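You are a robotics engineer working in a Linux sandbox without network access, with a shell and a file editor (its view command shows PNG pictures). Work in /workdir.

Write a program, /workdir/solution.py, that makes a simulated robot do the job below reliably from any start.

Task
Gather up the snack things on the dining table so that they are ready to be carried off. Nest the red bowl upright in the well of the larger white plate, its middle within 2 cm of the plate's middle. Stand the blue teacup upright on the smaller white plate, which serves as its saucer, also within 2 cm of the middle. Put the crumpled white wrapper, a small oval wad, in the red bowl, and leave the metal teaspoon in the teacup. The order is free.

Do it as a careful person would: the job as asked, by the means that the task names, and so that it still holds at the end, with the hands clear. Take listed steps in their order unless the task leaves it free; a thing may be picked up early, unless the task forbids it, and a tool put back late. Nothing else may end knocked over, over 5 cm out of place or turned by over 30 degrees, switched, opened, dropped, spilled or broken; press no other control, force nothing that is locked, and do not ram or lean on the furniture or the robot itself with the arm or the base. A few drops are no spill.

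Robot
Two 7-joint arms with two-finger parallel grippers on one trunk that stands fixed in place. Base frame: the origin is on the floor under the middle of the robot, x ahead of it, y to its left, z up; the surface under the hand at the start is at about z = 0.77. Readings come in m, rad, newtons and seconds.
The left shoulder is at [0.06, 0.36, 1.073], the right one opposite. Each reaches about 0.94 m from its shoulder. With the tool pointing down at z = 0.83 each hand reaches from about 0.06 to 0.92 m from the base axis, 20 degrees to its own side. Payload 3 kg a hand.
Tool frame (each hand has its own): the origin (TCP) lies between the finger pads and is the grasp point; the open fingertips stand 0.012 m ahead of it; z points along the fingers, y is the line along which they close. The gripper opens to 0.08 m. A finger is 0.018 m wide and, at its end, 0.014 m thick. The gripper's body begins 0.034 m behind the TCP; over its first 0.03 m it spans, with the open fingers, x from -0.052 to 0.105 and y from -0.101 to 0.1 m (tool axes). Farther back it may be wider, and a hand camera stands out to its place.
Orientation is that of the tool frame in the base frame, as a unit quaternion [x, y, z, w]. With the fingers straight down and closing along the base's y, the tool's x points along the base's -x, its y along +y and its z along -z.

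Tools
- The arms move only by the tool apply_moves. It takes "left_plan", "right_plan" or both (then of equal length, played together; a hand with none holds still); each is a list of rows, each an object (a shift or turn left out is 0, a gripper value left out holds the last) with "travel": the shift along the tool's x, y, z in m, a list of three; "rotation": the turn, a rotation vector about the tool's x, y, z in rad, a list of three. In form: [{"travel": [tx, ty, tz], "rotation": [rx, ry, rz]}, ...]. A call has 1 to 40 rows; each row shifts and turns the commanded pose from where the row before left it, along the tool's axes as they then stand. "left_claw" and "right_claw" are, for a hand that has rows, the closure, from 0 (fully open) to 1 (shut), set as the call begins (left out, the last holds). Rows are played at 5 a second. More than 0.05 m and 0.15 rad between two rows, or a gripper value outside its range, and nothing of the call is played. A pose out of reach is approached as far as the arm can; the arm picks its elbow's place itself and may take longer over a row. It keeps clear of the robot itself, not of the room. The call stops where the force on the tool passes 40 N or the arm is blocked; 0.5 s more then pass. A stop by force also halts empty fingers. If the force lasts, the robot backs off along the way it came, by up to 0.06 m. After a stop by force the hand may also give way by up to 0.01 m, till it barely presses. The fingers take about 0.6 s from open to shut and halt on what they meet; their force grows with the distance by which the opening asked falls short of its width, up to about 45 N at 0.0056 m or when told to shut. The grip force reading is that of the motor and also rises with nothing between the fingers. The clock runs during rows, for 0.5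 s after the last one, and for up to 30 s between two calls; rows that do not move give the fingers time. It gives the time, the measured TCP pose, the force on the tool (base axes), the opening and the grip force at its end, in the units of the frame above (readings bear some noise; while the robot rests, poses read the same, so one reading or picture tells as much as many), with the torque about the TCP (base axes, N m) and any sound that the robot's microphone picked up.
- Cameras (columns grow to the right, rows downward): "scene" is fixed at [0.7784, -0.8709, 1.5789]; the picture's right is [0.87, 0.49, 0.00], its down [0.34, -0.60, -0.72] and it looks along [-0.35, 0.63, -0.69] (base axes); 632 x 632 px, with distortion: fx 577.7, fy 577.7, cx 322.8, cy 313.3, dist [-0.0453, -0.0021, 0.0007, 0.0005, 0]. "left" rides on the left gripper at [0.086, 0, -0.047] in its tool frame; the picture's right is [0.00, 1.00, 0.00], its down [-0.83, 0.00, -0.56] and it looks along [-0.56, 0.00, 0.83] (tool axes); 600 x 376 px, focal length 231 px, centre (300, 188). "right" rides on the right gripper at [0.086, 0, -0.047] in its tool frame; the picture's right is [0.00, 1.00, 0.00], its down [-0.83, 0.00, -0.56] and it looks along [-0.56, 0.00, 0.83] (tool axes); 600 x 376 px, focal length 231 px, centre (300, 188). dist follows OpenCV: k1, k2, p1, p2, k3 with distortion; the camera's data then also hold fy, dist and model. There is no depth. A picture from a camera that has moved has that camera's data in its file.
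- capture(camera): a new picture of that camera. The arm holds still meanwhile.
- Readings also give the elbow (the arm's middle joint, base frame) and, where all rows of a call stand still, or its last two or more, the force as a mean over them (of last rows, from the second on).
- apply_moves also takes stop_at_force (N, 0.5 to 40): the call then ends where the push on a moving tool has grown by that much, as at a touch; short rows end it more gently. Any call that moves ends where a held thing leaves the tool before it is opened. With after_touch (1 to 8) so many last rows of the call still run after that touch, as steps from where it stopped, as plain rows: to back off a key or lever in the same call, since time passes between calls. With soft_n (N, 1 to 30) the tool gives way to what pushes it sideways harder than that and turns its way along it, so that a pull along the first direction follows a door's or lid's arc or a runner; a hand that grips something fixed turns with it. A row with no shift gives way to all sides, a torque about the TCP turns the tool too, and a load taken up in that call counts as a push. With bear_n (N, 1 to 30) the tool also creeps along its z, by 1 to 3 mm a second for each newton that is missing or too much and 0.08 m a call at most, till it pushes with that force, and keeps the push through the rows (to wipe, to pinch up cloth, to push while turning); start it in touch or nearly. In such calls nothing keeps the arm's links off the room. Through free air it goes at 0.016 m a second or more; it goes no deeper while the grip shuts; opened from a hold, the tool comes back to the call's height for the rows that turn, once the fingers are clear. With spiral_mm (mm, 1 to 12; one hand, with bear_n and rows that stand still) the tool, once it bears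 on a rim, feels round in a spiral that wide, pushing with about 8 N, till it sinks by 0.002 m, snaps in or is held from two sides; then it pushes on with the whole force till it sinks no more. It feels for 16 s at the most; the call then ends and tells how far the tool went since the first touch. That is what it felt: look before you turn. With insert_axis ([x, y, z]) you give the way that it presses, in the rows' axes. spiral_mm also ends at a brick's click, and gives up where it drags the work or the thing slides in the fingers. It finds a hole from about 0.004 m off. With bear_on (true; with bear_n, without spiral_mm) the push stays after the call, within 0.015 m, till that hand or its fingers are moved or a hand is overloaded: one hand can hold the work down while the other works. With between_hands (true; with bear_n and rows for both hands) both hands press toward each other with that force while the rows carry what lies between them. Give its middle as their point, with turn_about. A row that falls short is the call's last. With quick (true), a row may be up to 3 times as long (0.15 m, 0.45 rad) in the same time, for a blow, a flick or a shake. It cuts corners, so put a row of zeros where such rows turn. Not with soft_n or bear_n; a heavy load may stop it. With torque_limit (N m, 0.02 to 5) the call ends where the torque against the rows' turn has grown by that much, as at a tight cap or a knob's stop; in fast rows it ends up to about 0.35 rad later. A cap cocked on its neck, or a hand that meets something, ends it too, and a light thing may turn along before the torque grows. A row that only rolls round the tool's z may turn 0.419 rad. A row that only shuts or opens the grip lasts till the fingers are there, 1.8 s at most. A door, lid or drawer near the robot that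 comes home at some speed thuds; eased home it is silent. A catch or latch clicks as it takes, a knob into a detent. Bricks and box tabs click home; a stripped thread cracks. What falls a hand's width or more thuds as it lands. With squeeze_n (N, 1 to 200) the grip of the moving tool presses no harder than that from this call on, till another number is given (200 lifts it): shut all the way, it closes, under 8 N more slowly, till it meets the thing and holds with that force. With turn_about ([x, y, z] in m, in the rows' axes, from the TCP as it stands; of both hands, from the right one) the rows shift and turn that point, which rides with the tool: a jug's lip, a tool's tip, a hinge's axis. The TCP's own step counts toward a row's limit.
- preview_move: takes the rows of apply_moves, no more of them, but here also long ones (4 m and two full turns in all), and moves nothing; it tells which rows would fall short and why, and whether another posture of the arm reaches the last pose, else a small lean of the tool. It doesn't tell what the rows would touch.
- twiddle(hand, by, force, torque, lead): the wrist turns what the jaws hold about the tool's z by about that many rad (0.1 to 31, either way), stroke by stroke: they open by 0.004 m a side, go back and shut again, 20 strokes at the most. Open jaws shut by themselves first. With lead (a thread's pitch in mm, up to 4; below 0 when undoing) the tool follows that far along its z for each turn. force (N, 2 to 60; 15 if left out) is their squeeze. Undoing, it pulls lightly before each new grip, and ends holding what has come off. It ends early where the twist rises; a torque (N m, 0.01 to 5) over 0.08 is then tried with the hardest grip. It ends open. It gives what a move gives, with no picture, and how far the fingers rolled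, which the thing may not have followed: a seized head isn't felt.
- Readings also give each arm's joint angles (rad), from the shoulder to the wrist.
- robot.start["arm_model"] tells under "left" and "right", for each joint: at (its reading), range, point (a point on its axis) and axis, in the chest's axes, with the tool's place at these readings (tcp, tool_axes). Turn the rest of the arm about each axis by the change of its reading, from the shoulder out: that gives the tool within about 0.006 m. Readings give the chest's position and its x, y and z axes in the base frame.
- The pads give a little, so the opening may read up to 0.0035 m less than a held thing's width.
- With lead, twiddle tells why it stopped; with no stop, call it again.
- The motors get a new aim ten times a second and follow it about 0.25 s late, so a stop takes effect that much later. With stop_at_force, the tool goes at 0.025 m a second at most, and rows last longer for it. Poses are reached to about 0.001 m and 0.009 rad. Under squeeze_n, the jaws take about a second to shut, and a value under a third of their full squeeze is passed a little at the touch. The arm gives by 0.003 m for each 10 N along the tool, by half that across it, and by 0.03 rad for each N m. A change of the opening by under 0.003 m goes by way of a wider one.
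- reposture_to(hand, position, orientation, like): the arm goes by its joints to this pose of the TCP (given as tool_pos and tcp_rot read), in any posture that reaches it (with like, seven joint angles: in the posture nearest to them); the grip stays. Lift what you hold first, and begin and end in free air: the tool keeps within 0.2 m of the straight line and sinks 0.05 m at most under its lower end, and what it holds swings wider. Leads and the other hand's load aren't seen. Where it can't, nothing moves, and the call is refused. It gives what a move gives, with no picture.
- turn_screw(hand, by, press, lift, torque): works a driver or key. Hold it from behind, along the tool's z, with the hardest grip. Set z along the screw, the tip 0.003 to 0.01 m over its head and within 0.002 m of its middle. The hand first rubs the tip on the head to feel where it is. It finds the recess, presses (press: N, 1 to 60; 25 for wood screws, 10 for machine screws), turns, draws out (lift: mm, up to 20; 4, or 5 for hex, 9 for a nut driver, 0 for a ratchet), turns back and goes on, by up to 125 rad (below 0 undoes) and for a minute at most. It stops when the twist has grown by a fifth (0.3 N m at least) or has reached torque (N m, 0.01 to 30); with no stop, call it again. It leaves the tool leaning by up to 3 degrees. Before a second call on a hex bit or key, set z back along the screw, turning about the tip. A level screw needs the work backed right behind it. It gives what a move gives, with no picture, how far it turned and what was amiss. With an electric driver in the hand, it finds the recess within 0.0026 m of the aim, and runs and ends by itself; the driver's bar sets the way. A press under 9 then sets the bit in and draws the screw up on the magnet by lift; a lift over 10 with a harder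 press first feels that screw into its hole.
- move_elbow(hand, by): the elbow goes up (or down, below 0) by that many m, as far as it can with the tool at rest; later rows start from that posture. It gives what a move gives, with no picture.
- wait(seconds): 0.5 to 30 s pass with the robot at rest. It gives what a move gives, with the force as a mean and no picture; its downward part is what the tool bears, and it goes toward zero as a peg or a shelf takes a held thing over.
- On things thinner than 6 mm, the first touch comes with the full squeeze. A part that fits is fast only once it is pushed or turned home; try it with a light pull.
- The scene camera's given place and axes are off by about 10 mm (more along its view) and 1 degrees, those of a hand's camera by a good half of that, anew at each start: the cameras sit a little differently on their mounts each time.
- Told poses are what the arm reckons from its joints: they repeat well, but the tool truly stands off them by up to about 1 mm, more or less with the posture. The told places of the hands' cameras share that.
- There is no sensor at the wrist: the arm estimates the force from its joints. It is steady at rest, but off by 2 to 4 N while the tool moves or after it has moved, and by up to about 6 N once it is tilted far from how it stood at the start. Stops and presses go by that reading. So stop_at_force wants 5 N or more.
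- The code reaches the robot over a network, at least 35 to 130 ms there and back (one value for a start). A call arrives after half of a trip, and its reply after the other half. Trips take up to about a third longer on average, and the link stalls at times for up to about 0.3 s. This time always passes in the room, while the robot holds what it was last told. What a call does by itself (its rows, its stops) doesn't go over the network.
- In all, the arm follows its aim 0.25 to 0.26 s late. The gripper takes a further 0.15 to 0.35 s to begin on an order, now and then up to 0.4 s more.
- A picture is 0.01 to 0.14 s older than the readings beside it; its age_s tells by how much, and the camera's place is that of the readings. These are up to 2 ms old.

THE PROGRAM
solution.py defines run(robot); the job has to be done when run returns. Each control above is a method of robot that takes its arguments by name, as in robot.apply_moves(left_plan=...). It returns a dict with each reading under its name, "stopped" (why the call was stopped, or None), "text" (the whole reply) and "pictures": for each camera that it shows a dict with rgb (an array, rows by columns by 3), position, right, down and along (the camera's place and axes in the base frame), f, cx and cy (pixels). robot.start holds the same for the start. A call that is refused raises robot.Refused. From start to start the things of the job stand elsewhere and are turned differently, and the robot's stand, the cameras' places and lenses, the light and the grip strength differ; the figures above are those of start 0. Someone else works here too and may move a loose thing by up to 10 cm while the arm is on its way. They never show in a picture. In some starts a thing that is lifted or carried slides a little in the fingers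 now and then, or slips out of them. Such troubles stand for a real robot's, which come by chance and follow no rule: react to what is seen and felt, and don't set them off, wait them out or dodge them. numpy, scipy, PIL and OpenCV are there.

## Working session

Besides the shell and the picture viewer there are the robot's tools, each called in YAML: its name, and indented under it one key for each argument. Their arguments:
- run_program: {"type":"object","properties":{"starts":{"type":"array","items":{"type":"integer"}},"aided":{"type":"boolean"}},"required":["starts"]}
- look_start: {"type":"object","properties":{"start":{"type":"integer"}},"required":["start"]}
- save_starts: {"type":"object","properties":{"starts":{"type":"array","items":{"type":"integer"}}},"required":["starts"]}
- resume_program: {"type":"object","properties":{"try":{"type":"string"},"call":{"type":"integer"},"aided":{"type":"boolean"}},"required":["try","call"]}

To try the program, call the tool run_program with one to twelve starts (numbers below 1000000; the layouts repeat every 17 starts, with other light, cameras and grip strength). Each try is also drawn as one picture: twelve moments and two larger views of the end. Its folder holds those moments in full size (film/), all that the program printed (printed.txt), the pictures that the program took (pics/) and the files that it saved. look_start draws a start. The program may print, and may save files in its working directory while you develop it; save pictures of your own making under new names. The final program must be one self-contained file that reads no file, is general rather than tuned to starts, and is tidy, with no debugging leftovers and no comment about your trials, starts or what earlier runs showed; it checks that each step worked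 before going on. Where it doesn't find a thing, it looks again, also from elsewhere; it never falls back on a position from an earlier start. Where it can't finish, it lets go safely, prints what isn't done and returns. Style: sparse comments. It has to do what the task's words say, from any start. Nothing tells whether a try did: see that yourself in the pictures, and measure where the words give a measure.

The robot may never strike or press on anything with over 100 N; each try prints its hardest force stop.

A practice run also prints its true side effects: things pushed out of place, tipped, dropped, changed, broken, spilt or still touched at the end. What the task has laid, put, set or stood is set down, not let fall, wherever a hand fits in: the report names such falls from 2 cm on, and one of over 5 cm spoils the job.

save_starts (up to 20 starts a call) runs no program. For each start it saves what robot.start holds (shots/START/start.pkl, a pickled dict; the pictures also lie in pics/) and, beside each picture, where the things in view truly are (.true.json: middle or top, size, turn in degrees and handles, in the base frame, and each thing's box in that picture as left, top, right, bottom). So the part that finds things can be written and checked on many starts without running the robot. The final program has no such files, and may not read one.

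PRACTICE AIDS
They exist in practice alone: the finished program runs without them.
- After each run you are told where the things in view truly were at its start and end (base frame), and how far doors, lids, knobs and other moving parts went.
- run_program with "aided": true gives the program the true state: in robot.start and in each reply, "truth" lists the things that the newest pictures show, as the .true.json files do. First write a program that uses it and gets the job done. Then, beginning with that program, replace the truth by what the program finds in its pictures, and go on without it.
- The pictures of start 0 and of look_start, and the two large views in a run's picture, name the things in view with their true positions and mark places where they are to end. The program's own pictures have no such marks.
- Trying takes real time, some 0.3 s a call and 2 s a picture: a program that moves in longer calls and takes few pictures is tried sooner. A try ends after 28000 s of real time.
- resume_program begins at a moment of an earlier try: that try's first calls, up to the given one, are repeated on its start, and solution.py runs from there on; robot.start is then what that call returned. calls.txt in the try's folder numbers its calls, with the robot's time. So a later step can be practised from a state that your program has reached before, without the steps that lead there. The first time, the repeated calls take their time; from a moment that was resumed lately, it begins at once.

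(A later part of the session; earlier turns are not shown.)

```bash
cd /workdir && cat src/c_vision.py
```

```text
# ---------------------------------------------------------------- pictures

TABLE_TINT = np.array([0.28, 0.05])  # warmth and greenness of the wood in white light
RING = {"plate": (0.1174, 0.019), "saucer": (0.0893, 0.0165)}  # radius and height of the green line
NOTHING = np.zeros((0, 3))
SAMPLES = np.random.default_rng(0).normal(size=(80, 6))
SAMPLES = np.vstack([np.zeros(6), SAMPLES, -SAMPLES])


def ramp(values, zero, one):
    return np.clip((values - zero) / (one - zero), 0, 1)


def unit(vectors):
    return vectors / np.maximum(np.linalg.norm(vectors, axis=-1, keepdims=True), 1e-9)


def grid(xs, ys, z):
    return np.stack(np.broadcast_arrays(xs[:, None], ys[None, :], z), axis=-1)


def twisted(twists):
    """Poses from rows of a shift and a rotation vector."""
    poses = np.tile(np.eye(4), (len(twists), 1, 1))
    poses[:, :3, :3] = Rotation.from_rotvec(twists[:, 3:]).as_matrix()
    poses[:, :3, 3] = twists[:, :3]
    return poses


class View:
    """A picture of a hand camera, with its colours sorted."""

    def __init__(self, picture, hand, opening, load=None):
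        self.focal = np.array([picture["f"], picture.get("fy", picture["f"])])
        self.centre = np.array([picture["cx"], picture["cy"]]) - 0.5
        rgb = np.asarray(picture["rgb"], np.float32)
        if "dist" in picture:
            lens = np.array([[self.focal[0], 0, self.centre[0]], [0, self.focal[1], self.centre[1]], [0, 0, 1]])
            rgb = cv2.undistort(rgb, lens, np.array(picture["dist"], float))
        self.size = rgb.shape[:2]
        self.told = frame(picture["position"])
        self.told[:3, :3] = np.column_stack([picture["right"], picture["down"], picture["along"]])
        self.pose = self.told
        finger = corners(FINGER_BOXES).reshape(-1, 3) + (0, opening / 2, 0)
        finger = np.vstack([finger, finger[-8:] + (0, 0.012, -0.012)])
        self.fingers = [apply(hand, finger * (1, side, 1)) for side in (-1, 1)]
        self.load = NOTHING if load is None else apply(hand, load)
        red, green, blue = cv2.split(np.log(cv2.GaussianBlur(rgb, (0, 0), 0.9) + 5))
        self.colour = np.dstack([red - blue, green - (red + blue) / 2, np.log(rgb.mean(axis=2) + 5)])
        self.maps = {}

    def settle(self, mount, wood, china=0.0):
        """Takes over the camera's true seat, the colour of the table top and the warmth of the plates."""
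        self.pose = self.told @ mount
        warm, green, light = cv2.split((self.colour - wood + [*TABLE_TINT, 0]).astype(np.float32))
        light = cv2.GaussianBlur(light, (0, 0), 0.5)
        neutral = ramp(abs(green - 0.02), 0.12, 0.07)
        self.maps = {
            "light": light,
            "shade": np.dstack([light, 2.5 * warm]),
            "pale": ramp(warm, 0.19, 0.07) * ramp(warm, -0.45, -0.3) * ramp(light, -0.8, -0.4) * neutral,
            "red": ramp(warm / 2 - green, 0.2, 0.38),
            "blue": ramp(-warm / 2 - green, 0.08, 0.24) * ramp(green - warm / 2, 0.5, 0.35),
            "vivid": ramp(np.hypot(warm - 0.1, 2 * green), 0.4, 0.6) * ramp(light, -1.6, -1.2),
            "bare": ramp(warm, 0.1, 0.18) * ramp(warm, 0.6, 0.5) * ramp(abs(green - 0.05), 0.09, 0.06) * ramp(light, -1.0, -0.7),
        }
        soft = cv2.GaussianBlur(self.maps["shade"], (0, 0), 0.6)
        swing = cv2.morphologyEx(soft, cv2.MORPH_GRADIENT, np.ones((3, 3), np.uint8)).max(axis=2)
        self.maps["paper"] = self.maps["pale"] * ramp(cv2.GaussianBlur(warm, (0, 0), 1.0) - china, -0.015, -0.06)
        self.maps["ground"] = np.minimum(self.maps["bare"] + self.maps["pale"], 1)
        self.maps["busy"] = np.maximum(ramp(swing, 0.1, 0.3), 1 - self.maps["ground"])
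        self.covered = cv2.dilate(self.mask(self.fingers), np.ones((9, 9), np.uint8))

    @property
    def eye(self):
        return self.pose[:3, 3]

    def project(self, points):
        local = (points - self.eye) @ self.pose[:3, :3]
        return local[..., :2] / np.maximum(local[..., 2:], 1e-4) * self.focal + self.centre

    def depth(self, points):
        return (points - self.eye) @ self.pose[:3, 2]

    def sample(self, image, points, outside=0.0):
        pixels = np.clip(self.project(points), -50, 5000).astype(np.float32)
        count = pixels.size // 2
        rows = np.zeros((count // 256 + 1, 256, 2), np.float32)
        rows.reshape(-1, 2)[:count] = pixels.reshape(-1, 2)
        values = cv2.remap(image, rows, None, cv2.INTER_LINEAR, borderMode=cv2.BORDER_CONSTANT, borderValue=(outside,) * 4)
        return values.reshape(-1, *image.shape[2:])[:count].reshape(pixels.shape[:-1] + image.shape[2:])

    def shows(self, nearest, points, normals):
        """Which points of an edge are in the picture and not hidden."""
        depth = self.depth(points)
        clear = [self.sample(nearest, points + side * normals) > depth - 0.012 for side in (-0.003, 0.003)]
        return clear[0] & clear[1] & (depth > 0.03) & (depth < 0.7)

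    def mask(self, clouds):
        """The pixels within the outline of each cloud."""
        image = np.zeros(self.size, np.float32)
        for cloud in clouds:
            cloud = cloud[self.depth(cloud) > 0.01]
            if len(cloud) > 2:
                cv2.fillConvexPoly(image, cv2.convexHull(self.project(cloud).round().astype(np.int32)), 1.0)
        return image

    def nearest(self, points):
        """For each pixel, the depth of the nearest of the points, the load and the hand."""
        image = np.full(self.size, 9.0, np.float32)
        points = np.vstack([points, self.load])
        depth, pixels = self.depth(points), self.project(points)
        shown = (depth > 0.02) & (abs(pixels - self.centre) < self.centre + 30).all(axis=1)
        for index in np.flatnonzero(shown)[np.argsort(-depth[shown])]:
            radius = int(0.0045 * self.focal[0] / depth[index] + 1)
            cv2.circle(image, (int(pixels[index, 0]), int(pixels[index, 1])), radius, float(depth[index]), -1)
        return np.where(self.covered > 0, 0, image).astype(np.float32)


# ---------------------------------------------------------------- finding things

LOOK = {"plate": "pale", "saucer": "pale", "bowl": "red", "cup": "blue", "wrapper": "paper", "spoon": "busy"}
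SPOON_OUTLINE = np.vstack([np.c_[SPOON_X, SPOON_HALF_WIDTH, SPOON_TOP], np.c_[SPOON_X, np.negative(SPOON_HALF_WIDTH), SPOON_TOP][::-1]])[::-1]
CUP_BODY = SURFACE["cup"][np.hypot(*SURFACE["cup"][:, :2].T) < 0.0418]
BOWL_BODY = np.vstack([SURFACE["bowl"], circle(0.0655, 0.063, 72)])
CUP_HANDLE = resampled([(0.050, 0, 0.055), (0.060, 0, 0.055), (0.066, 0, 0.046), (0.060, 0, 0.031), (0.048, 0, 0.024)], 0.004)


def border(loop, eye, count):
    """Points along a loop that runs anticlockwise as the eye sees it, with their outward normals."""
    loop = np.vstack([loop, loop[:1]])
    points = resampled(loop, np.linalg.norm(np.diff(loop, axis=0), axis=1).sum() / count)[:-1]
    return points, unit(np.cross(np.roll(points, -1, axis=0) - np.roll(points, 1, axis=0), eye - points))


def silhouette(view, cloud, count):
    cloud = cloud[view.depth(cloud) > 0.005]
    if len(cloud) < 3:
        return np.zeros((0, 3)), np.zeros((0, 3))
    hull = cv2.convexHull(view.project(cloud).astype(np.float32), clockwise=True, returnPoints=False)
    return border(cloud[hull[:, 0]], view.eye, count)


def edges(view, name, pose):
    """The edges that a thing shows: (kind, weight, points, outward normals)."""
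    if name in RING:
        ring = circle(*RING[name], 72)
        return [("line", 1.0, apply(pose, ring), unit(ring * (1, 1, 0)) @ pose[:3, :3].T),
                ("pale", 0.5, *border(apply(pose, circle(*PROFILE[name][-1], 72)), view.eye, 72))]
    if name == "spoon":
        points, normals = border(apply(pose, SPOON_OUTLINE), view.eye, 90)
        scoop = (points - pose[:3, 3]) @ pose[:3, 0] > 0.024
        return [("scoop", 1.5, points[scoop], normals[scoop]), ("stem", 1.0, points[~scoop], normals[~scoop])]
    if name == "cup":
        rim = apply(pose, circle(0.042, 0.0615, 60))
        body, outward = silhouette(view, apply(pose, CUP_BODY), 60)
        wide = cKDTree(view.project(rim)).query(view.project(body))[0] > 4
        wide &= (body - pose[:3, 3]) @ pose[:3, 2] < 0.05
        points, normals = border(rim, view.eye, 60)
        near = np.sum(unit(view.eye - points) * unit(points - rim.mean(axis=0)), axis=1) > 0.25
        return [("blue", 1.0, points[near], -normals[near]), ("blue", 1.0, body[wide], outward[wide]),
                ("rim", 0.8, points[~near], normals[~near])]
    if name == "bowl":
        return [("red", 1.0, *silhouette(view, apply(pose, BOWL_BODY), 72))]
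    points, normals = silhouette(view, apply(pose, SURFACE[name]), 72)
    return [("paper", 1.0, points, normals), ("step", 0.4, points, normals)]


def evidence(view, kind, points, normals, slack):
    """How well, from 0 to 1, the picture shows an edge of this kind at each point."""
    pixel = view.depth(points)[..., None] / view.focal[0]
    reach = normals * np.maximum(1.6 * pixel, max(slack, 0.0025 if kind in LOOK.values() else 0.001))

    def read(name, share):
        return view.sample(view.maps[name], points + share * reach)

    def change(a, b):
        return ramp(np.linalg.norm(a - b, axis=-1), 0.04, 0.3)

    if kind == "line":
        reach = normals * np.maximum(1.4 * pixel, 0.0038)
        return 1 - np.exp(np.minimum(read("light", 0) - np.minimum(read("light", -1), read("light", 1)), 0) / 0.25)
    if kind == "rim":
        drop = read("shade", -0.8) - np.minimum(read("shade", 0.4), read("shade", 1.2))
        return ramp(drop.max(axis=-1), 0.04, 0.4) * (0.5 + 0.5 * read("ground", -0.8))
    if kind == "paper":
        inside = view.sample(view.maps[kind], points - reach - 0.006 * normals)
        on_wood = np.maximum(read("pale", -1) - read("pale", 1), 0) * (0.3 + 0.7 * inside)
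        return np.maximum(on_wood, (read(kind, -1.5) - read(kind, 1.5)) * read("pale", 1))
    if kind in LOOK.values():
        return np.maximum(read(kind, -1) - read(kind, 1), 0)
    outer, beyond = read("shade", 1), read("shade", 2.2)
    step = change(read("shade", -0.7), outer) * (1 - 0.7 * change(outer, beyond)) * (0.4 + 0.6 * read("ground", 2.2))
    if kind == "step":
        return step
    across = view.sample(view.maps["shade"], points - 2.2 * reach - normals * (0.03 if kind == "scoop" else 0.011))
    return step * (1 - 0.6 * change(0.5 * beyond, 0.5 * across))


class Sighting:
    """How well a thing at this pose matches some pictures, and how much of it is in sight.

    Each of the sights is a view with the depth of whatever may hide the thing there.
    """

    def __init__(self, sights, name, pose):
        self.sights, self.name, self.pose = sights, name, pose
        self.edges, self.weight, self.shown = [], 1e-9, 0.0
        for view, nearest in sights:
            parts = [part for part in edges(view, name, pose) if len(part[2])]
            whole = sum(weight * len(points) for _, weight, points, _ in parts)
            for kind, weight, points, normals in parts:
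                seen = view.shows(nearest, points, normals)
                if seen.any():
                    self.edges.append((view, kind, weight, points[seen], normals[seen]))
                    self.weight += weight * seen.sum()
                    self.shown += weight * seen.sum() / whole
        self.score = self.scores(np.eye(4)[None], 0.0)[0]

    def scores(self, moves, slack):
        total = np.zeros(len(moves))
        turns = moves[:, :3, :3].transpose(0, 2, 1)
        for view, kind, weight, points, normals in self.edges:
            total += weight * evidence(view, kind, points @ turns + moves[:, None, :3, 3], normals @ turns, slack).sum(axis=1)
        return total / self.weight


def fitted(sights, name, pose, spread, axes=None, rounds=7):
    """Moves the pose, by about spread along and about the axes, onto the edges in the pictures."""
    spread = np.array(spread, float)
    sighting = Sighting(sights, name, pose)
    for _ in range(rounds):
        pivot = frame(apply(sighting.pose, SURFACE[name]).mean(axis=0))
        if axes is not None:
            pivot[:3, :3] = axes[:3, :3]
        twists = SAMPLES * spread
        scores = sighting.scores(pivot @ twisted(twists) @ np.linalg.inv(pivot), 0.6 * spread[:3].max())
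        best = np.argsort(-scores, kind="stable")[:8]
        move = twisted(np.average(twists[best], axis=0, weights=0.7 ** np.arange(8))[None])[0]
        sighting = Sighting(sights, name, pivot @ move @ np.linalg.inv(pivot) @ sighting.pose)
        spread *= 0.62
    return sighting


def stencil(name, yaw, cell):
    """Weights over a map that favour a thing's own colour within its outline and none around it."""
    if name == "spoon":
        loop = SPOON_OUTLINE
    else:
        loop = wrapper_section(WRAPPER_HALF[2], 48) if name == "wrapper" else circle(*PROFILE[name][-1], 72)
    half = int((np.hypot(*loop[:, :2].T).max() + 0.016) / cell)
    inside = np.zeros((2 * half + 1,) * 2, np.uint8)
    cv2.fillPoly(inside, [((apply(frame(yaw=yaw), loop)[:, 1::-1] / cell + half) * 16).astype(np.int32)], 1, shift=4)
    distance = cell * (ndimage.distance_transform_edt(1 - inside) - ndimage.distance_transform_edt(inside))
    if name == "cup":
        own, around = (distance > 0) & (distance < 0.008), (distance < -0.004) & (distance > -0.02)
    else:
        own, around = (distance < 0) & (distance > -0.022), (distance > 0.003) & (distance < 0.012)
    return own / own.sum() - around / around.sum()


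def candidates(view, name, floor, count=4):
    """Likely poses of a thing that stands at the height floor, anywhere within reach."""
    cell = 0.002 if name == "spoon" else 0.003
    height = {"spoon": 0.008, "wrapper": WRAPPER_HALF[2]}.get(name) or PROFILE[name][-1][1]
    points = grid(np.arange(0.12, 0.96, cell), np.arange(-0.92, 0.3, cell), floor + height)
    image = view.sample(view.maps[LOOK[name]] * (1 - view.covered), points)
    sharp = view.sample(1 - view.covered, points) * (np.linalg.norm(points - view.eye, axis=-1) < 1.8 * (view.eye[2] - floor))
    yaws = {"spoon": np.arange(0, 360, 6), "wrapper": np.arange(0, 180, 15)}.get(name, [0])
    response = np.array([cv2.filter2D(image, -1, stencil(name, yaw, cell)) for yaw in yaws])
    best = response.max(axis=0) * (sharp > 0.5)
    poses = []
    for _ in range(count):
        i, j = np.unravel_index(best.argmax(), best.shape)
        if best[i, j] < 0.08:
            break
        poses.append(frame((*points[i, j, :2], floor), yaws[response[:, i, j].argmax()]))
        best[np.linalg.norm(points - points[i, j], axis=-1) < 0.03] = 0
    return poses


def handle_turned(view, pose, nearest):
    """The cup's pose, turned so that its handle lies where the picture shows one."""
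    poses = [pose @ frame(yaw=yaw) for yaw in range(0, 360, 6)]
    points = np.array([apply(turned, CUP_HANDLE) for turned in poses])
    body = cv2.dilate(view.mask([apply(pose, CUP_BODY)]), np.ones((5, 5), np.uint8))
    shown = (view.sample(body, points, 1.0) < 0.5) & (view.sample(nearest, points) > view.depth(points) - 0.012)
    support = np.sum(shown * (view.sample(view.maps["blue"], points) - 0.35), axis=1)
    support = ndimage.gaussian_filter1d(support, 1.0, mode="wrap")
    return poses[support.argmax()] if support.max() > support[0] + 0.5 else pose


def level_spread(name, shift):
    turn = {"spoon": 10, "wrapper": 20}.get(name, 0) * shift
    return [shift, shift, 0, 0, 0, min(turn, 0.3)]


def nested(sights, name, holder):
    """The best match of the wrapper in the bowl, or of the spoon leaning in the cup."""
    if name == "spoon":
        rests = [frame(yaw=yaw) @ frame((0.021, 0, 0.015), 0, 45) @ frame((-0.07, 0, -0.012)) for yaw in range(0, 360, 6)]
    else:
        rests = [frame((0, 0, 0.034), yaw, pitch) @ frame((0, 0, -WRAPPER_HALF[2])) for yaw in range(0, 180, 15) for pitch in (-30, 0, 30)]
    rough = [Sighting(sights, name, frame(holder[:3, 3]) @ rest) for rest in rests]
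    rough.sort(key=lambda sighting: -sighting.scores(np.eye(4)[None], 0.003)[0])
    found = [fitted(sights, name, sighting.pose, [0.005, 0.005, 0.003, 0.1, 0.1, 0.1], rounds=8) for sighting in rough[:5]]
    return max(found, key=lambda sighting: sighting.score)


def wood_colour(views):
    points = grid(np.arange(0.3, 0.7, 0.01), np.arange(-0.65, 0.0, 0.01), TABLE_Z)
    colours = np.vstack([view.sample(view.colour, points).reshape(-1, 3) for view in views])
    likely = (abs(colours[:, :2] - TABLE_TINT) < (0.18, 0.1)).all(axis=1) & (colours[:, 2] > 3.5)
    return np.median(colours[likely] if likely.any() else colours, axis=0)


def china_warmth(views, plates):
    points = np.vstack([apply(pose, circle(*PROFILE[name][2], 60)) for name, pose in plates.items()])
    warm = np.concatenate([view.sample(view.maps["shade"], points)[:, 1] / 2.5 for view in views])
    pale = np.concatenate([view.sample(view.maps["pale"] * (1 - view.covered), points) for view in views])
    return np.median(warm[pale > 0.5])


def line_rays(sight, name, middle):
    """Rays, in the camera's frame, to the green line of a plate that stands near middle."""
    view, nearest = sight
    ring = circle(*RING[name], 90)
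    points, outward = ring + middle, unit(ring * (1, 1, 0))
    offsets = np.linspace(-0.003, 0.003, 21)
    strength = evidence(view, "line", points + offsets[:, None, None] * outward, outward, 0.0)
    weights = strength ** 6 + 1e-12
    good = (strength.max(axis=0) > 0.4) & view.shows(nearest, points, outward)
    points = points + outward * (offsets @ weights / weights.sum(axis=0))[:, None]
    return unit(points[good] - view.eye) @ view.pose[:3, :3]


def calibrate(views, wood):
    """The camera's seat on the hand and the table's height, from the plates' lines in several pictures."""
    seen = []
    for view in views:
        view.settle(np.eye(4), wood)
        sight = view, view.nearest(NOTHING)
        for name in RING:
            found = [fitted([sight], name, pose, [0.005, 0.005, 0.006, 0, 0, 0]) for pose in candidates(view, name, TABLE_Z, 2)]
            seen += [(sight, name, s.pose[:3, 3]) for s in found if s.score > 0.36 and s.shown > 0.5][:1]
    if len(seen) < 5:
        return None
    names = sorted({name for _, name, _ in seen})
    middles = [np.median([middle[:2] for _, n, middle in seen if n == name], axis=0) for name in names]
    guess = np.r_[np.zeros(6), TABLE_Z, np.ravel(middles)]

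    def middle_of(name, x):
        return np.r_[x[7:].reshape(-1, 2)[names.index(name)], x[6]]

    def misfit(x):
        gaps = [x[:3] / 0.006, x[3:6] / 0.012]
        for ((view, _), name, _), bundle in zip(seen, rays):
            pose, middle = view.told @ twisted(x[None, :6])[0], middle_of(name, x)
            ways = bundle @ pose[:3, :3].T
            length = (middle[2] + RING[name][1] - pose[2, 3]) / ways[:, 2]
            radius = np.hypot(*(pose[:2, 3] + ways[:, :2] * length[:, None] - middle[:2]).T)
            gaps.append((radius - RING[name][0]) / length * np.sqrt(abs(ways[:, 2])) * view.focal[0] / 0.3)
        return np.concatenate(gaps)

    for _ in range(3):
        rays = [line_rays(*item) for item in seen]
        guess = least_squares(misfit, guess, loss="soft_l1", x_scale=0.01).x
        seen = [(sight, name, middle_of(name, guess)) for sight, name, _ in seen]
        for view in views:
            view.settle(twisted(guess[None, :6])[0], wood)
    plausible = abs(guess[:3]).max() < 0.025 and abs(guess[3:6]).max() < 0.05 and np.median(abs(misfit(guess))) < 1.2
    return (twisted(guess[None, :6])[0], guess[6]) if plausible else None


# ---------------------------------------------------------------- the rest of the table

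class Room:
    """The table top and what else stands on it: the space that no picture has shown to be empty.

    Space that shows a strong colour from most sides is surely filled; the rest over covered ground may be.
    """

    CELL = 0.006

    def __init__(self, table, views):
        self.floor = grid(np.arange(0.15, 0.92, self.CELL), np.arange(-0.86, 0.26, self.CELL), table)
        self.heights = np.arange(0.012, 0.13, self.CELL)
        looks = sum(view.sample(1 - view.covered, self.floor) for view in views)
        votes = sum(view.sample((1 - view.covered) * view.maps["bare"] * (1 - view.maps["busy"])
                                * ramp(view.maps["light"], -0.5, -0.25), self.floor) for view in views)
        patches, _ = ndimage.label(ndimage.binary_opening((votes > 1.5) & (votes > 0.62 * looks), iterations=2))
        bare = np.argwhere(patches == 1 + np.argmax(np.bincount(patches.ravel(), minlength=2)[1:]))[:, ::-1]
        top = np.zeros(patches.shape, np.uint8)
        if len(bare):
            # The top goes on ahead and to the right, under whatever lies there.
            reach = np.vstack([bare + shift for shift in ((0, 0), (0, 150), (-150, 150), (-150, 0))])
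            cv2.fillConvexPoly(top, cv2.convexHull(reach.astype(np.int32)), 1)
        self.inland = ndimage.distance_transform_edt(top) * self.CELL
        self.filled = np.repeat((self.inland > 0.01)[..., None], len(self.heights), axis=2)
        self.vivid = np.zeros(self.filled.shape, np.float32)
        self.sure = self.maybe = NOTHING

    def cells(self, index):
        return self.floor[index[0], index[1]] + np.outer(self.heights[index[2]], (0, 0, 1))

    def carve(self, view, things):
        """Empties the space in front of the bare table and of the known things."""
        clear = view.maps["bare"]
        for name, pose in things.items():
            outline = cv2.dilate(view.mask([apply(pose, SURFACE[name])]), np.ones((7, 7), np.uint8))
            clear = np.maximum(clear, outline * np.maximum(view.maps["ground"], view.maps[LOOK[name] if name in VESSELS else "pale"]))
        clear = (clear > 0.5).astype(np.uint8)
        clear = cv2.erode(cv2.morphologyEx(clear, cv2.MORPH_CLOSE, np.ones((5, 5), np.uint8)), np.ones((3, 3), np.uint8))
        index = np.nonzero(self.filled)
        cells = self.cells(index)
        shown = (1 - view.covered) * (1 - view.mask([view.load]))
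        self.filled[index] = (view.sample(clear * shown, cells) < 0.9) | (view.depth(cells) < 0.02)
        self.vivid[index] += view.sample((view.maps["vivid"] - 0.5) * shown, cells) * (view.depth(cells) > 0.02)

    def update(self):
        def skin(space):
            lumps, _ = ndimage.label(ndimage.binary_opening(space, np.ones((3, 3, 2), bool)))
            solid = (np.bincount(lumps.ravel()) * self.CELL ** 3 > 1e-4)[lumps] & (lumps > 0)
            solid = ndimage.binary_dilation(solid, iterations=2, mask=space)
            index = np.nonzero(solid & ~ndimage.binary_erosion(solid, border_value=1) | solid & (self.heights == self.heights[-1]))
            return self.cells(index)[np.sum(index, axis=0) % 2 == 0]

        self.sure = skin(self.filled & (self.vivid > 0.7))
        self.maybe = skin(self.filled & self.filled[..., :1])

    def from_edge(self, point):
        i, j = np.clip(np.round((point - self.floor[0, 0])[:2] / self.CELL).astype(int), 0, np.array(self.inland.shape) - 1)
        return self.inland[i, j]
```

```bash
cd /workdir && cat src/d_arm.py src/e_plan.py src/f_scene.py
```

```text
# ---------------------------------------------------------------- arm

def plan_rows(start, poses):
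    rows = []
    for pose in poses:
        step = np.linalg.inv(start) @ pose
        rows.append({"travel": step[:3, 3].tolist(),
                     "rotation": Rotation.from_matrix(step[:3, :3]).as_rotvec().tolist()})
        start = pose
    return rows


class Arm:
    def __init__(self, robot, side):
        self.robot, self.side = robot, side
        self.reading = robot.start

    @property
    def pose(self):
        pose = frame(self.reading[self.side + "_tool_pos"])
        pose[:3, :3] = Rotation.from_quat(self.reading[self.side + "_tcp_rot"]).as_matrix()
        return pose

    @property
    def opening(self):
        return self.reading[self.side + "_gripper_width"]

    @property
    def holds(self):
        return self.opening > 0.0012 and self.reading[self.side + "_grasp_force"] > 1.5

    def play(self, rows, opening=None, **options):
        """Plays the rows; gives the reason if they were stopped."""
        if opening is not None:
            options[self.side + "_claw"] = float(np.clip(1 - opening / FULL_OPEN, 0, 1))
        for first in range(0, len(rows), 40):
            try:
                self.reading = self.robot.apply_moves(**{self.side + "_plan": rows[first:first + 40]}, **options)
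            except self.robot.Refused as refusal:
                raise Setback(f"a move was refused: {refusal}") from None
            if self.reading["stopped"]:
                return self.reading["stopped"]
        return None

    def move(self, *poses, step=0.045, ease=False, opening=None):
        path = along([self.pose, *poses], step, 8, ease)
        stopped = self.play(plan_rows(self.pose, path + path[-1:]), opening)
        if stopped:
            raise Setback(f"a move was {stopped.split(';')[0]}")
        if np.linalg.norm(self.pose[:3, 3] - poses[-1][:3, 3]) > 0.008:
            raise Setback("the arm fell short of its goal")

    def feel(self, goal, beyond=0.0):
        """Goes slowly to the goal and creeps on down until it touches; gives the height left."""
        near = raised(goal, 0.003)
        path = along([self.pose, near, near], 0.004, 2) + along([near, raised(goal, -beyond)], 0.0006, 2)
        self.play(plan_rows(self.pose, path), stop_at_force=6)
        return self.pose[2, 3] - goal[2, 3]

    def grip(self, opening, squeeze=200):
        self.play([{"travel": [0, 0, 0]}] * 3, opening, squeeze_n=squeeze)

    def reaches(self, *poses):
        rows = plan_rows(self.pose, along([self.pose, *poses], 0.3, 50))
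        try:
            reply = self.robot.preview_move(**{self.side + "_plan": rows[:40]})
        except self.robot.Refused:
            return False
        return self.side + " hand would fall short" not in reply


# ---------------------------------------------------------------- grasps and ways

class Grasp:
    """Where the hand takes a thing, in the thing's frame, and where it holds it once the jaws have lined it up.

    A grasp that is not firm only serves to shift the thing into the open.
    """

    def __init__(self, name, pose, opening, cost, firm=True, hold=None):
        self.name, self.pose, self.opening, self.cost, self.firm = name, pose, opening, cost, firm
        self.hold = pose if hold is None else hold


def rim_grasps(name):
    depth = 0.013
    (r0, z0), (r1, z1) = PROFILE[name][-2:]
    slope = (r1 - r0) / (z1 - z0)
    for angle, flip, pitch in itertools.product(range(0, 360, 15), (0, 180), (0, 15, -12, 30)):
        wall = frame(yaw=angle) @ frame((r1 - slope * depth, 0, z1 - depth), 90, 0, np.degrees(np.arctan(slope)))
        yield Grasp(name, wall @ tool((0, 0, 0), flip, pitch), 0.034, abs(pitch) / 15)


def wrapper_grasps():
    for x, skew, flip, pitch in itertools.product(
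            (0, 0.01, -0.01, 0.02, -0.02, 0.03, -0.03), range(-30, 31, 10), (0, 180), (0, 10, -10, 20, -17, -23, 30, 40)):
        pose = tool((x, 0, 0), flip + skew, pitch)
        pose = raised(pose, 0.003 - lowest(finger_boxes(FULL_OPEN), pose))
        cost = (x / 0.012) ** 2 + (skew / 12) ** 2 + abs(pitch) / 20
        yield Grasp("wrapper", pose, FULL_OPEN, cost, firm=abs(x) <= 0.01 and abs(skew) <= 10)


def pinch(x, flip, pitch, skew=0):
    """A hand whose fingertips stand on the ground on either side of the spoon at x."""
    pose = tool((0, 0, 0), flip, pitch)
    tips = apply(pose, np.array([(-0.009, 0, 0.012), (0.009, 0, 0.012)]))
    weights = np.exp(-tips[:, 2] / 0.003)
    return frame((x, 0, 0), skew) @ shifted(pose, (-weights @ tips[:, 0] / weights.sum(), 0, -tips[:, 2].min()))


def spoon_grasps():
    for x, (flip, pitch), opening in itertools.product(
            (-0.030, -0.038), [(180, p) for p in (25, 15, 5)] + [(0, p) for p in (-10, 0, 10, 20)], (0.03, 0.022)):
        yield Grasp("spoon", pinch(x, flip, pitch), opening, 0.5 * (flip == 0) + abs(x + 0.03) / 0.03 + (0.03 - opening) / 0.02)
    for x, flip, pitch, skew in itertools.product((0.005, -0.01, -0.025), (0, 180), (0, 15, -17, 30, 42), (0, 25, -25, 45, -45)):
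        yield Grasp("spoon", pinch(x, flip, pitch, skew), 0.026 + abs(skew) / 2200, (skew / 25) ** 2 + abs(pitch) / 25,
                    firm=False, hold=pinch(x, flip, pitch))


def grasps(name):
    return list(wrapper_grasps() if name == "wrapper" else spoon_grasps() if name == "spoon" else rim_grasps(name))


def resting_poses(name, holder):
    """Poses, each with a cost, in which a thing may be let go on or in its holder."""
    for yaw in range(0, 360, 15):
        foot = frame(holder[:3, 3], yaw)
        if name == "spoon":
            yield 0.0, foot @ frame((0.022, 0, 0.021), 0, 40) @ frame((-0.07, 0, -0.012))
        elif name == "wrapper":
            for pitch, height in itertools.product((0, 12, -12, 24, -24), (0.046, 0.051)):
                yield abs(pitch) / 20 + (height - 0.046) / 0.008, foot @ frame((0, 0, height), 0, pitch) @ frame((0, 0, -WRAPPER_HALF[2]))
        else:
            yield 0.0, raised(foot @ frame(-MIDDLE[name]), PROFILE[HOLDER[name]][0][1])


def crowding(gap, wanted):
    """Cost of a gap that is smaller than wanted; infinite where things touch."""
    return np.inf if gap <= 0 else 4 * max(0.0, 1 - gap / wanted) ** 2


def cheapest(options, further_costs, count):
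    """The best of the (cost, option) pairs; the further costs are worked out only as far as they matter."""
    best = []
    for cost, option in sorted(options, key=lambda pair: pair[0]):
        limit = best[-1][0] if len(best) == count else np.inf
        if cost >= limit:
            break
        for further in further_costs(option):
            cost += further
            if cost >= limit:
                break
        else:
            best = sorted(best + [(cost, option)], key=lambda pair: pair[0])[:count]
    return best


class Obstacles:
    def __init__(self, points, table=0.0):
        self.points, self.table = points, table
        self.tree = cKDTree(points)

    def near(self, pose, radius):
        return self.points[np.linalg.norm(self.points - pose[:3, 3], axis=1) < radius]

    def body_gap(self, pose):
        return min(box_gap(HAND_BOXES, pose, self.near(backed(pose, 0.1), 0.25)), lowest(HAND_BOXES, pose) - self.table + 0.008)

    def finger_gap(self, pose, opening):
        return box_gap(finger_boxes(opening), pose, self.near(pose, 0.11))

    def gap(self, points, limit=0.04):
        return min(np.min(self.tree.query(points, distance_upper_bound=limit)[0]), limit)

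    def path_gap(self, poses, opening, load):
        gap = 0.04
        for pose in along(poses, 0.015, 8):
            gap = min(gap, self.body_gap(pose), self.finger_gap(pose, opening))
            if load is not None:
                points = apply(pose, load)
                gap = min(gap, self.gap(points), points[:, 2].min() - self.table)
            if gap <= 0:
                break
        return gap

    def route(self, start, goal, opening, load):
        """The lowest way over that keeps clear, or else the clearest."""
        wanted = min(0.02, *(self.path_gap([p, p], opening, load) - 0.003 for p in (start, goal)))
        top = max(start[2, 3], goal[2, 3])
        routes = [[goal]] + [[raised(start, z - start[2, 3]), raised(goal, z - goal[2, 3]), goal]
                             for z in top + np.array([0, 0.012, 0.025, 0.04, 0.06, 0.09, 0.13])]
        gaps = []
        for route in routes:
            gaps.append(self.path_gap([start] + route, opening, load))
            if gaps[-1] >= max(wanted, 0.002):
                return route
        return routes[int(np.argmax(np.array(gaps) + 1e-4 * np.arange(len(gaps))))]


# ---------------------------------------------------------------- what is where

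NEEDED = {"plate": 0.45, "saucer": 0.45, "bowl": 0.5, "cup": 0.55, "wrapper": 0.6, "spoon": 0.43}
NEEDED_INSIDE = {"wrapper": 0.25, "spoon": 0.3}


def merit(sighting):
    return sighting.score * min(1.0, sighting.shown / (0.15 + 0.35 * len(sighting.sights)))


class Scene:
    """The things' poses, as far as the pictures have shown them."""

    def __init__(self, views, wood, mount, table):
        self.wood, self.mount, self.table = wood, mount, table
        self.things, self.inside, self.lifted = {}, set(), None
        for view in views:
            view.settle(mount, wood)
        self.room = Room(table, views)
        for name in NEEDED:
            self.find(views, name)
        self.carve(views)

    def group(self, name):
        """A thing and what lies in it."""
        return [name] + [inner for inner in self.inside if HOLDER[inner] == name]

    def note(self, name, pose):
        for inner in self.group(name)[1:]:
            self.things[inner] = pose @ np.linalg.inv(self.things[name]) @ self.things[inner]
        self.things[name] = pose

    def standing(self, without=()):
        without = [*without, *self.group(self.lifted)]
        return {name: pose for name, pose in self.things.items() if name not in without}

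    def cloud(self, names):
        return np.vstack([NOTHING] + [apply(self.things[name], SURFACE[name]) for name in names])

    def load(self, grasp):
        return apply(np.linalg.inv(self.things[grasp.name] @ grasp.hold), self.cloud(self.group(grasp.name)))

    def obstacles(self, without=(), wary=True):
        clutter = [self.room.sure, self.room.maybe] if wary else [self.room.sure]
        things = [self.cloud([name]) - (0, 0, 0.004 * (name in RING)) for name in self.standing(without)]
        return Obstacles(np.vstack(clutter + things), self.table)

    def carve(self, views):
        for view in views:
            self.room.carve(view, self.standing())
        self.room.update()

    def sights(self, views, name):
        points = self.cloud(self.standing([name]))
        return [(view, view.nearest(points)) for view in views]

    def level(self, pose):
        return frame((*pose[:2, 3], self.table), heading(pose))

    def settled(self, name, pose):
        """The pose in which a thing lies there, on the table or on a plate."""
        pose, shape = self.level(pose), SURFACE[name]
        ground = np.zeros(len(shape))
        for plate in set(RING) & set(self.things) - {name}:
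            radius = np.hypot(*(apply(pose, shape) - self.things[plate][:3, 3])[:, :2].T)
            ground = np.maximum(ground, np.interp(radius, *np.transpose(PROFILE[plate]), right=0))
        steps = np.linspace(-0.4, 0.4, 41)
        slopes = grid(steps, np.zeros(1) if name == "spoon" else steps, 0).reshape(-1, 3)
        lifts = (ground - shape[:, 2] + shape[:, 2].min() - slopes @ shape.T).max(axis=1)
        best = np.argmin(lifts + slopes @ shape.mean(axis=0) + 0.002 * np.linalg.norm(slopes, axis=1))
        pitch, roll, _ = np.degrees(np.arctan(slopes[best]))
        return pose @ frame((0, 0, lifts[best]), 0, -pitch, roll)

    def meets_plate(self, name, pose):
        return name not in RING and self.settled(name, pose)[2, 3] > self.table + 0.003

    def match(self, sights, name, pose):
        flat = fitted(sights, name, self.level(pose), level_spread(name, 0.005))
        if not self.meets_plate(name, flat.pose):
            return flat
        propped = flat
        for shift in (0.006, 0.002):
            propped = fitted(sights, name, self.settled(name, propped.pose), level_spread(name, shift))
        return propped if merit(propped) > merit(flat) - (0.1 if name in VESSELS else 0.0) else flat

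    def find_loose(self, views, name):
        sights, last = self.sights(views, name), self.things.get(name)
        taken = [pose for other, pose in self.standing([name]).items() if other in VESSELS and name not in RING]
        rough = [Sighting(sights, name, fitted([sight], name, pose, level_spread(name, 0.005), rounds=4).pose)
                 for sight in sights for pose in candidates(sight[0], name, self.table, 3)]
        rough = [s.pose for s in sorted(rough, key=merit, reverse=True) if all(apart(s.pose, pose) > 0.04 for pose in taken)]
        starts = rough[:3] + ([] if last is None or name in self.inside else [last])
        found = [s for s in (self.match(sights, name, pose) for pose in starts) if merit(s) >= NEEDED[name]]
        if not found:
            return False
        pose = max(found, key=lambda s: merit(s) - (0 if last is None else 0.3 * apart(s.pose, last))).pose
        if name in VESSELS and last is not None:
            pose = pose @ frame(yaw=heading(last) - heading(pose))
        if name == "cup":
            for view, nearest in sights:
                pose = handle_turned(view, pose, nearest)
        self.inside.discard(name)
        self.note(name, pose)
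        return True

    def find_inside(self, views, name):
        holder = HOLDER[name]
        if not self.find_loose(views, holder):
            return False
        sighting = nested(self.sights(views, name), name, self.things[holder])
        if merit(sighting) < NEEDED_INSIDE[name]:
            return False
        self.inside.add(name)
        self.things[name] = sighting.pose
        return True

    def find(self, views, name):
        """Looks for a thing in these pictures and notes where it is."""
        if name in self.inside:
            return self.find_inside(views, name) or self.find_loose(views, name)
        return self.find_loose(views, name) or (name in NEEDED_INSIDE and self.find_inside(views[-1:], name))

    def is_gone(self, view, name):
        """Whether the picture shows a thing's place without the thing."""
        sighting = fitted(self.sights([view], name), name, self.things[name], level_spread(name, 0.002), rounds=4)
        return sighting.shown > 0.25 and sighting.score < 0.7 * NEEDED[name]

    def refresh(self, view, without):
        for name in self.standing([*without, *self.inside]):
            if self.is_gone(view, name):
                self.find_loose([view], name)

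    def free_poses(self, name):
        """Poses on the bare table, each with a cost, that leave room for the hand all round."""
        thing, others = self.level(self.things[name]), self.standing(self.group(name))
        low = Obstacles(self.obstacles(self.group(name)).points * (1, 1, 0))
        tall = Obstacles(np.vstack([self.room.sure, self.cloud(set(others) - set(RING))]) * (1, 1, 0))
        radius = np.hypot(*SURFACE[name][:, :2].T).max()
        for spot in grid(np.arange(0.26, 0.74, 0.02), np.arange(-0.66, 0.04, 0.02), 0).reshape(-1, 3):
            pose = frame(spot + (0, 0, self.table), heading(thing))
            cost = crowding(low.gap(spot, 0.2) - radius, 0.025) + crowding(tall.gap(spot, 0.2) - radius, 0.09)
            if np.isfinite(cost) and self.room.from_edge(spot) > radius:
                yield from ((cost + apart(pose, thing) / 0.15 + abs(yaw) / 90, pose @ frame(yaw=yaw)) for yaw in (0, 45, -45, 90, -90))
```

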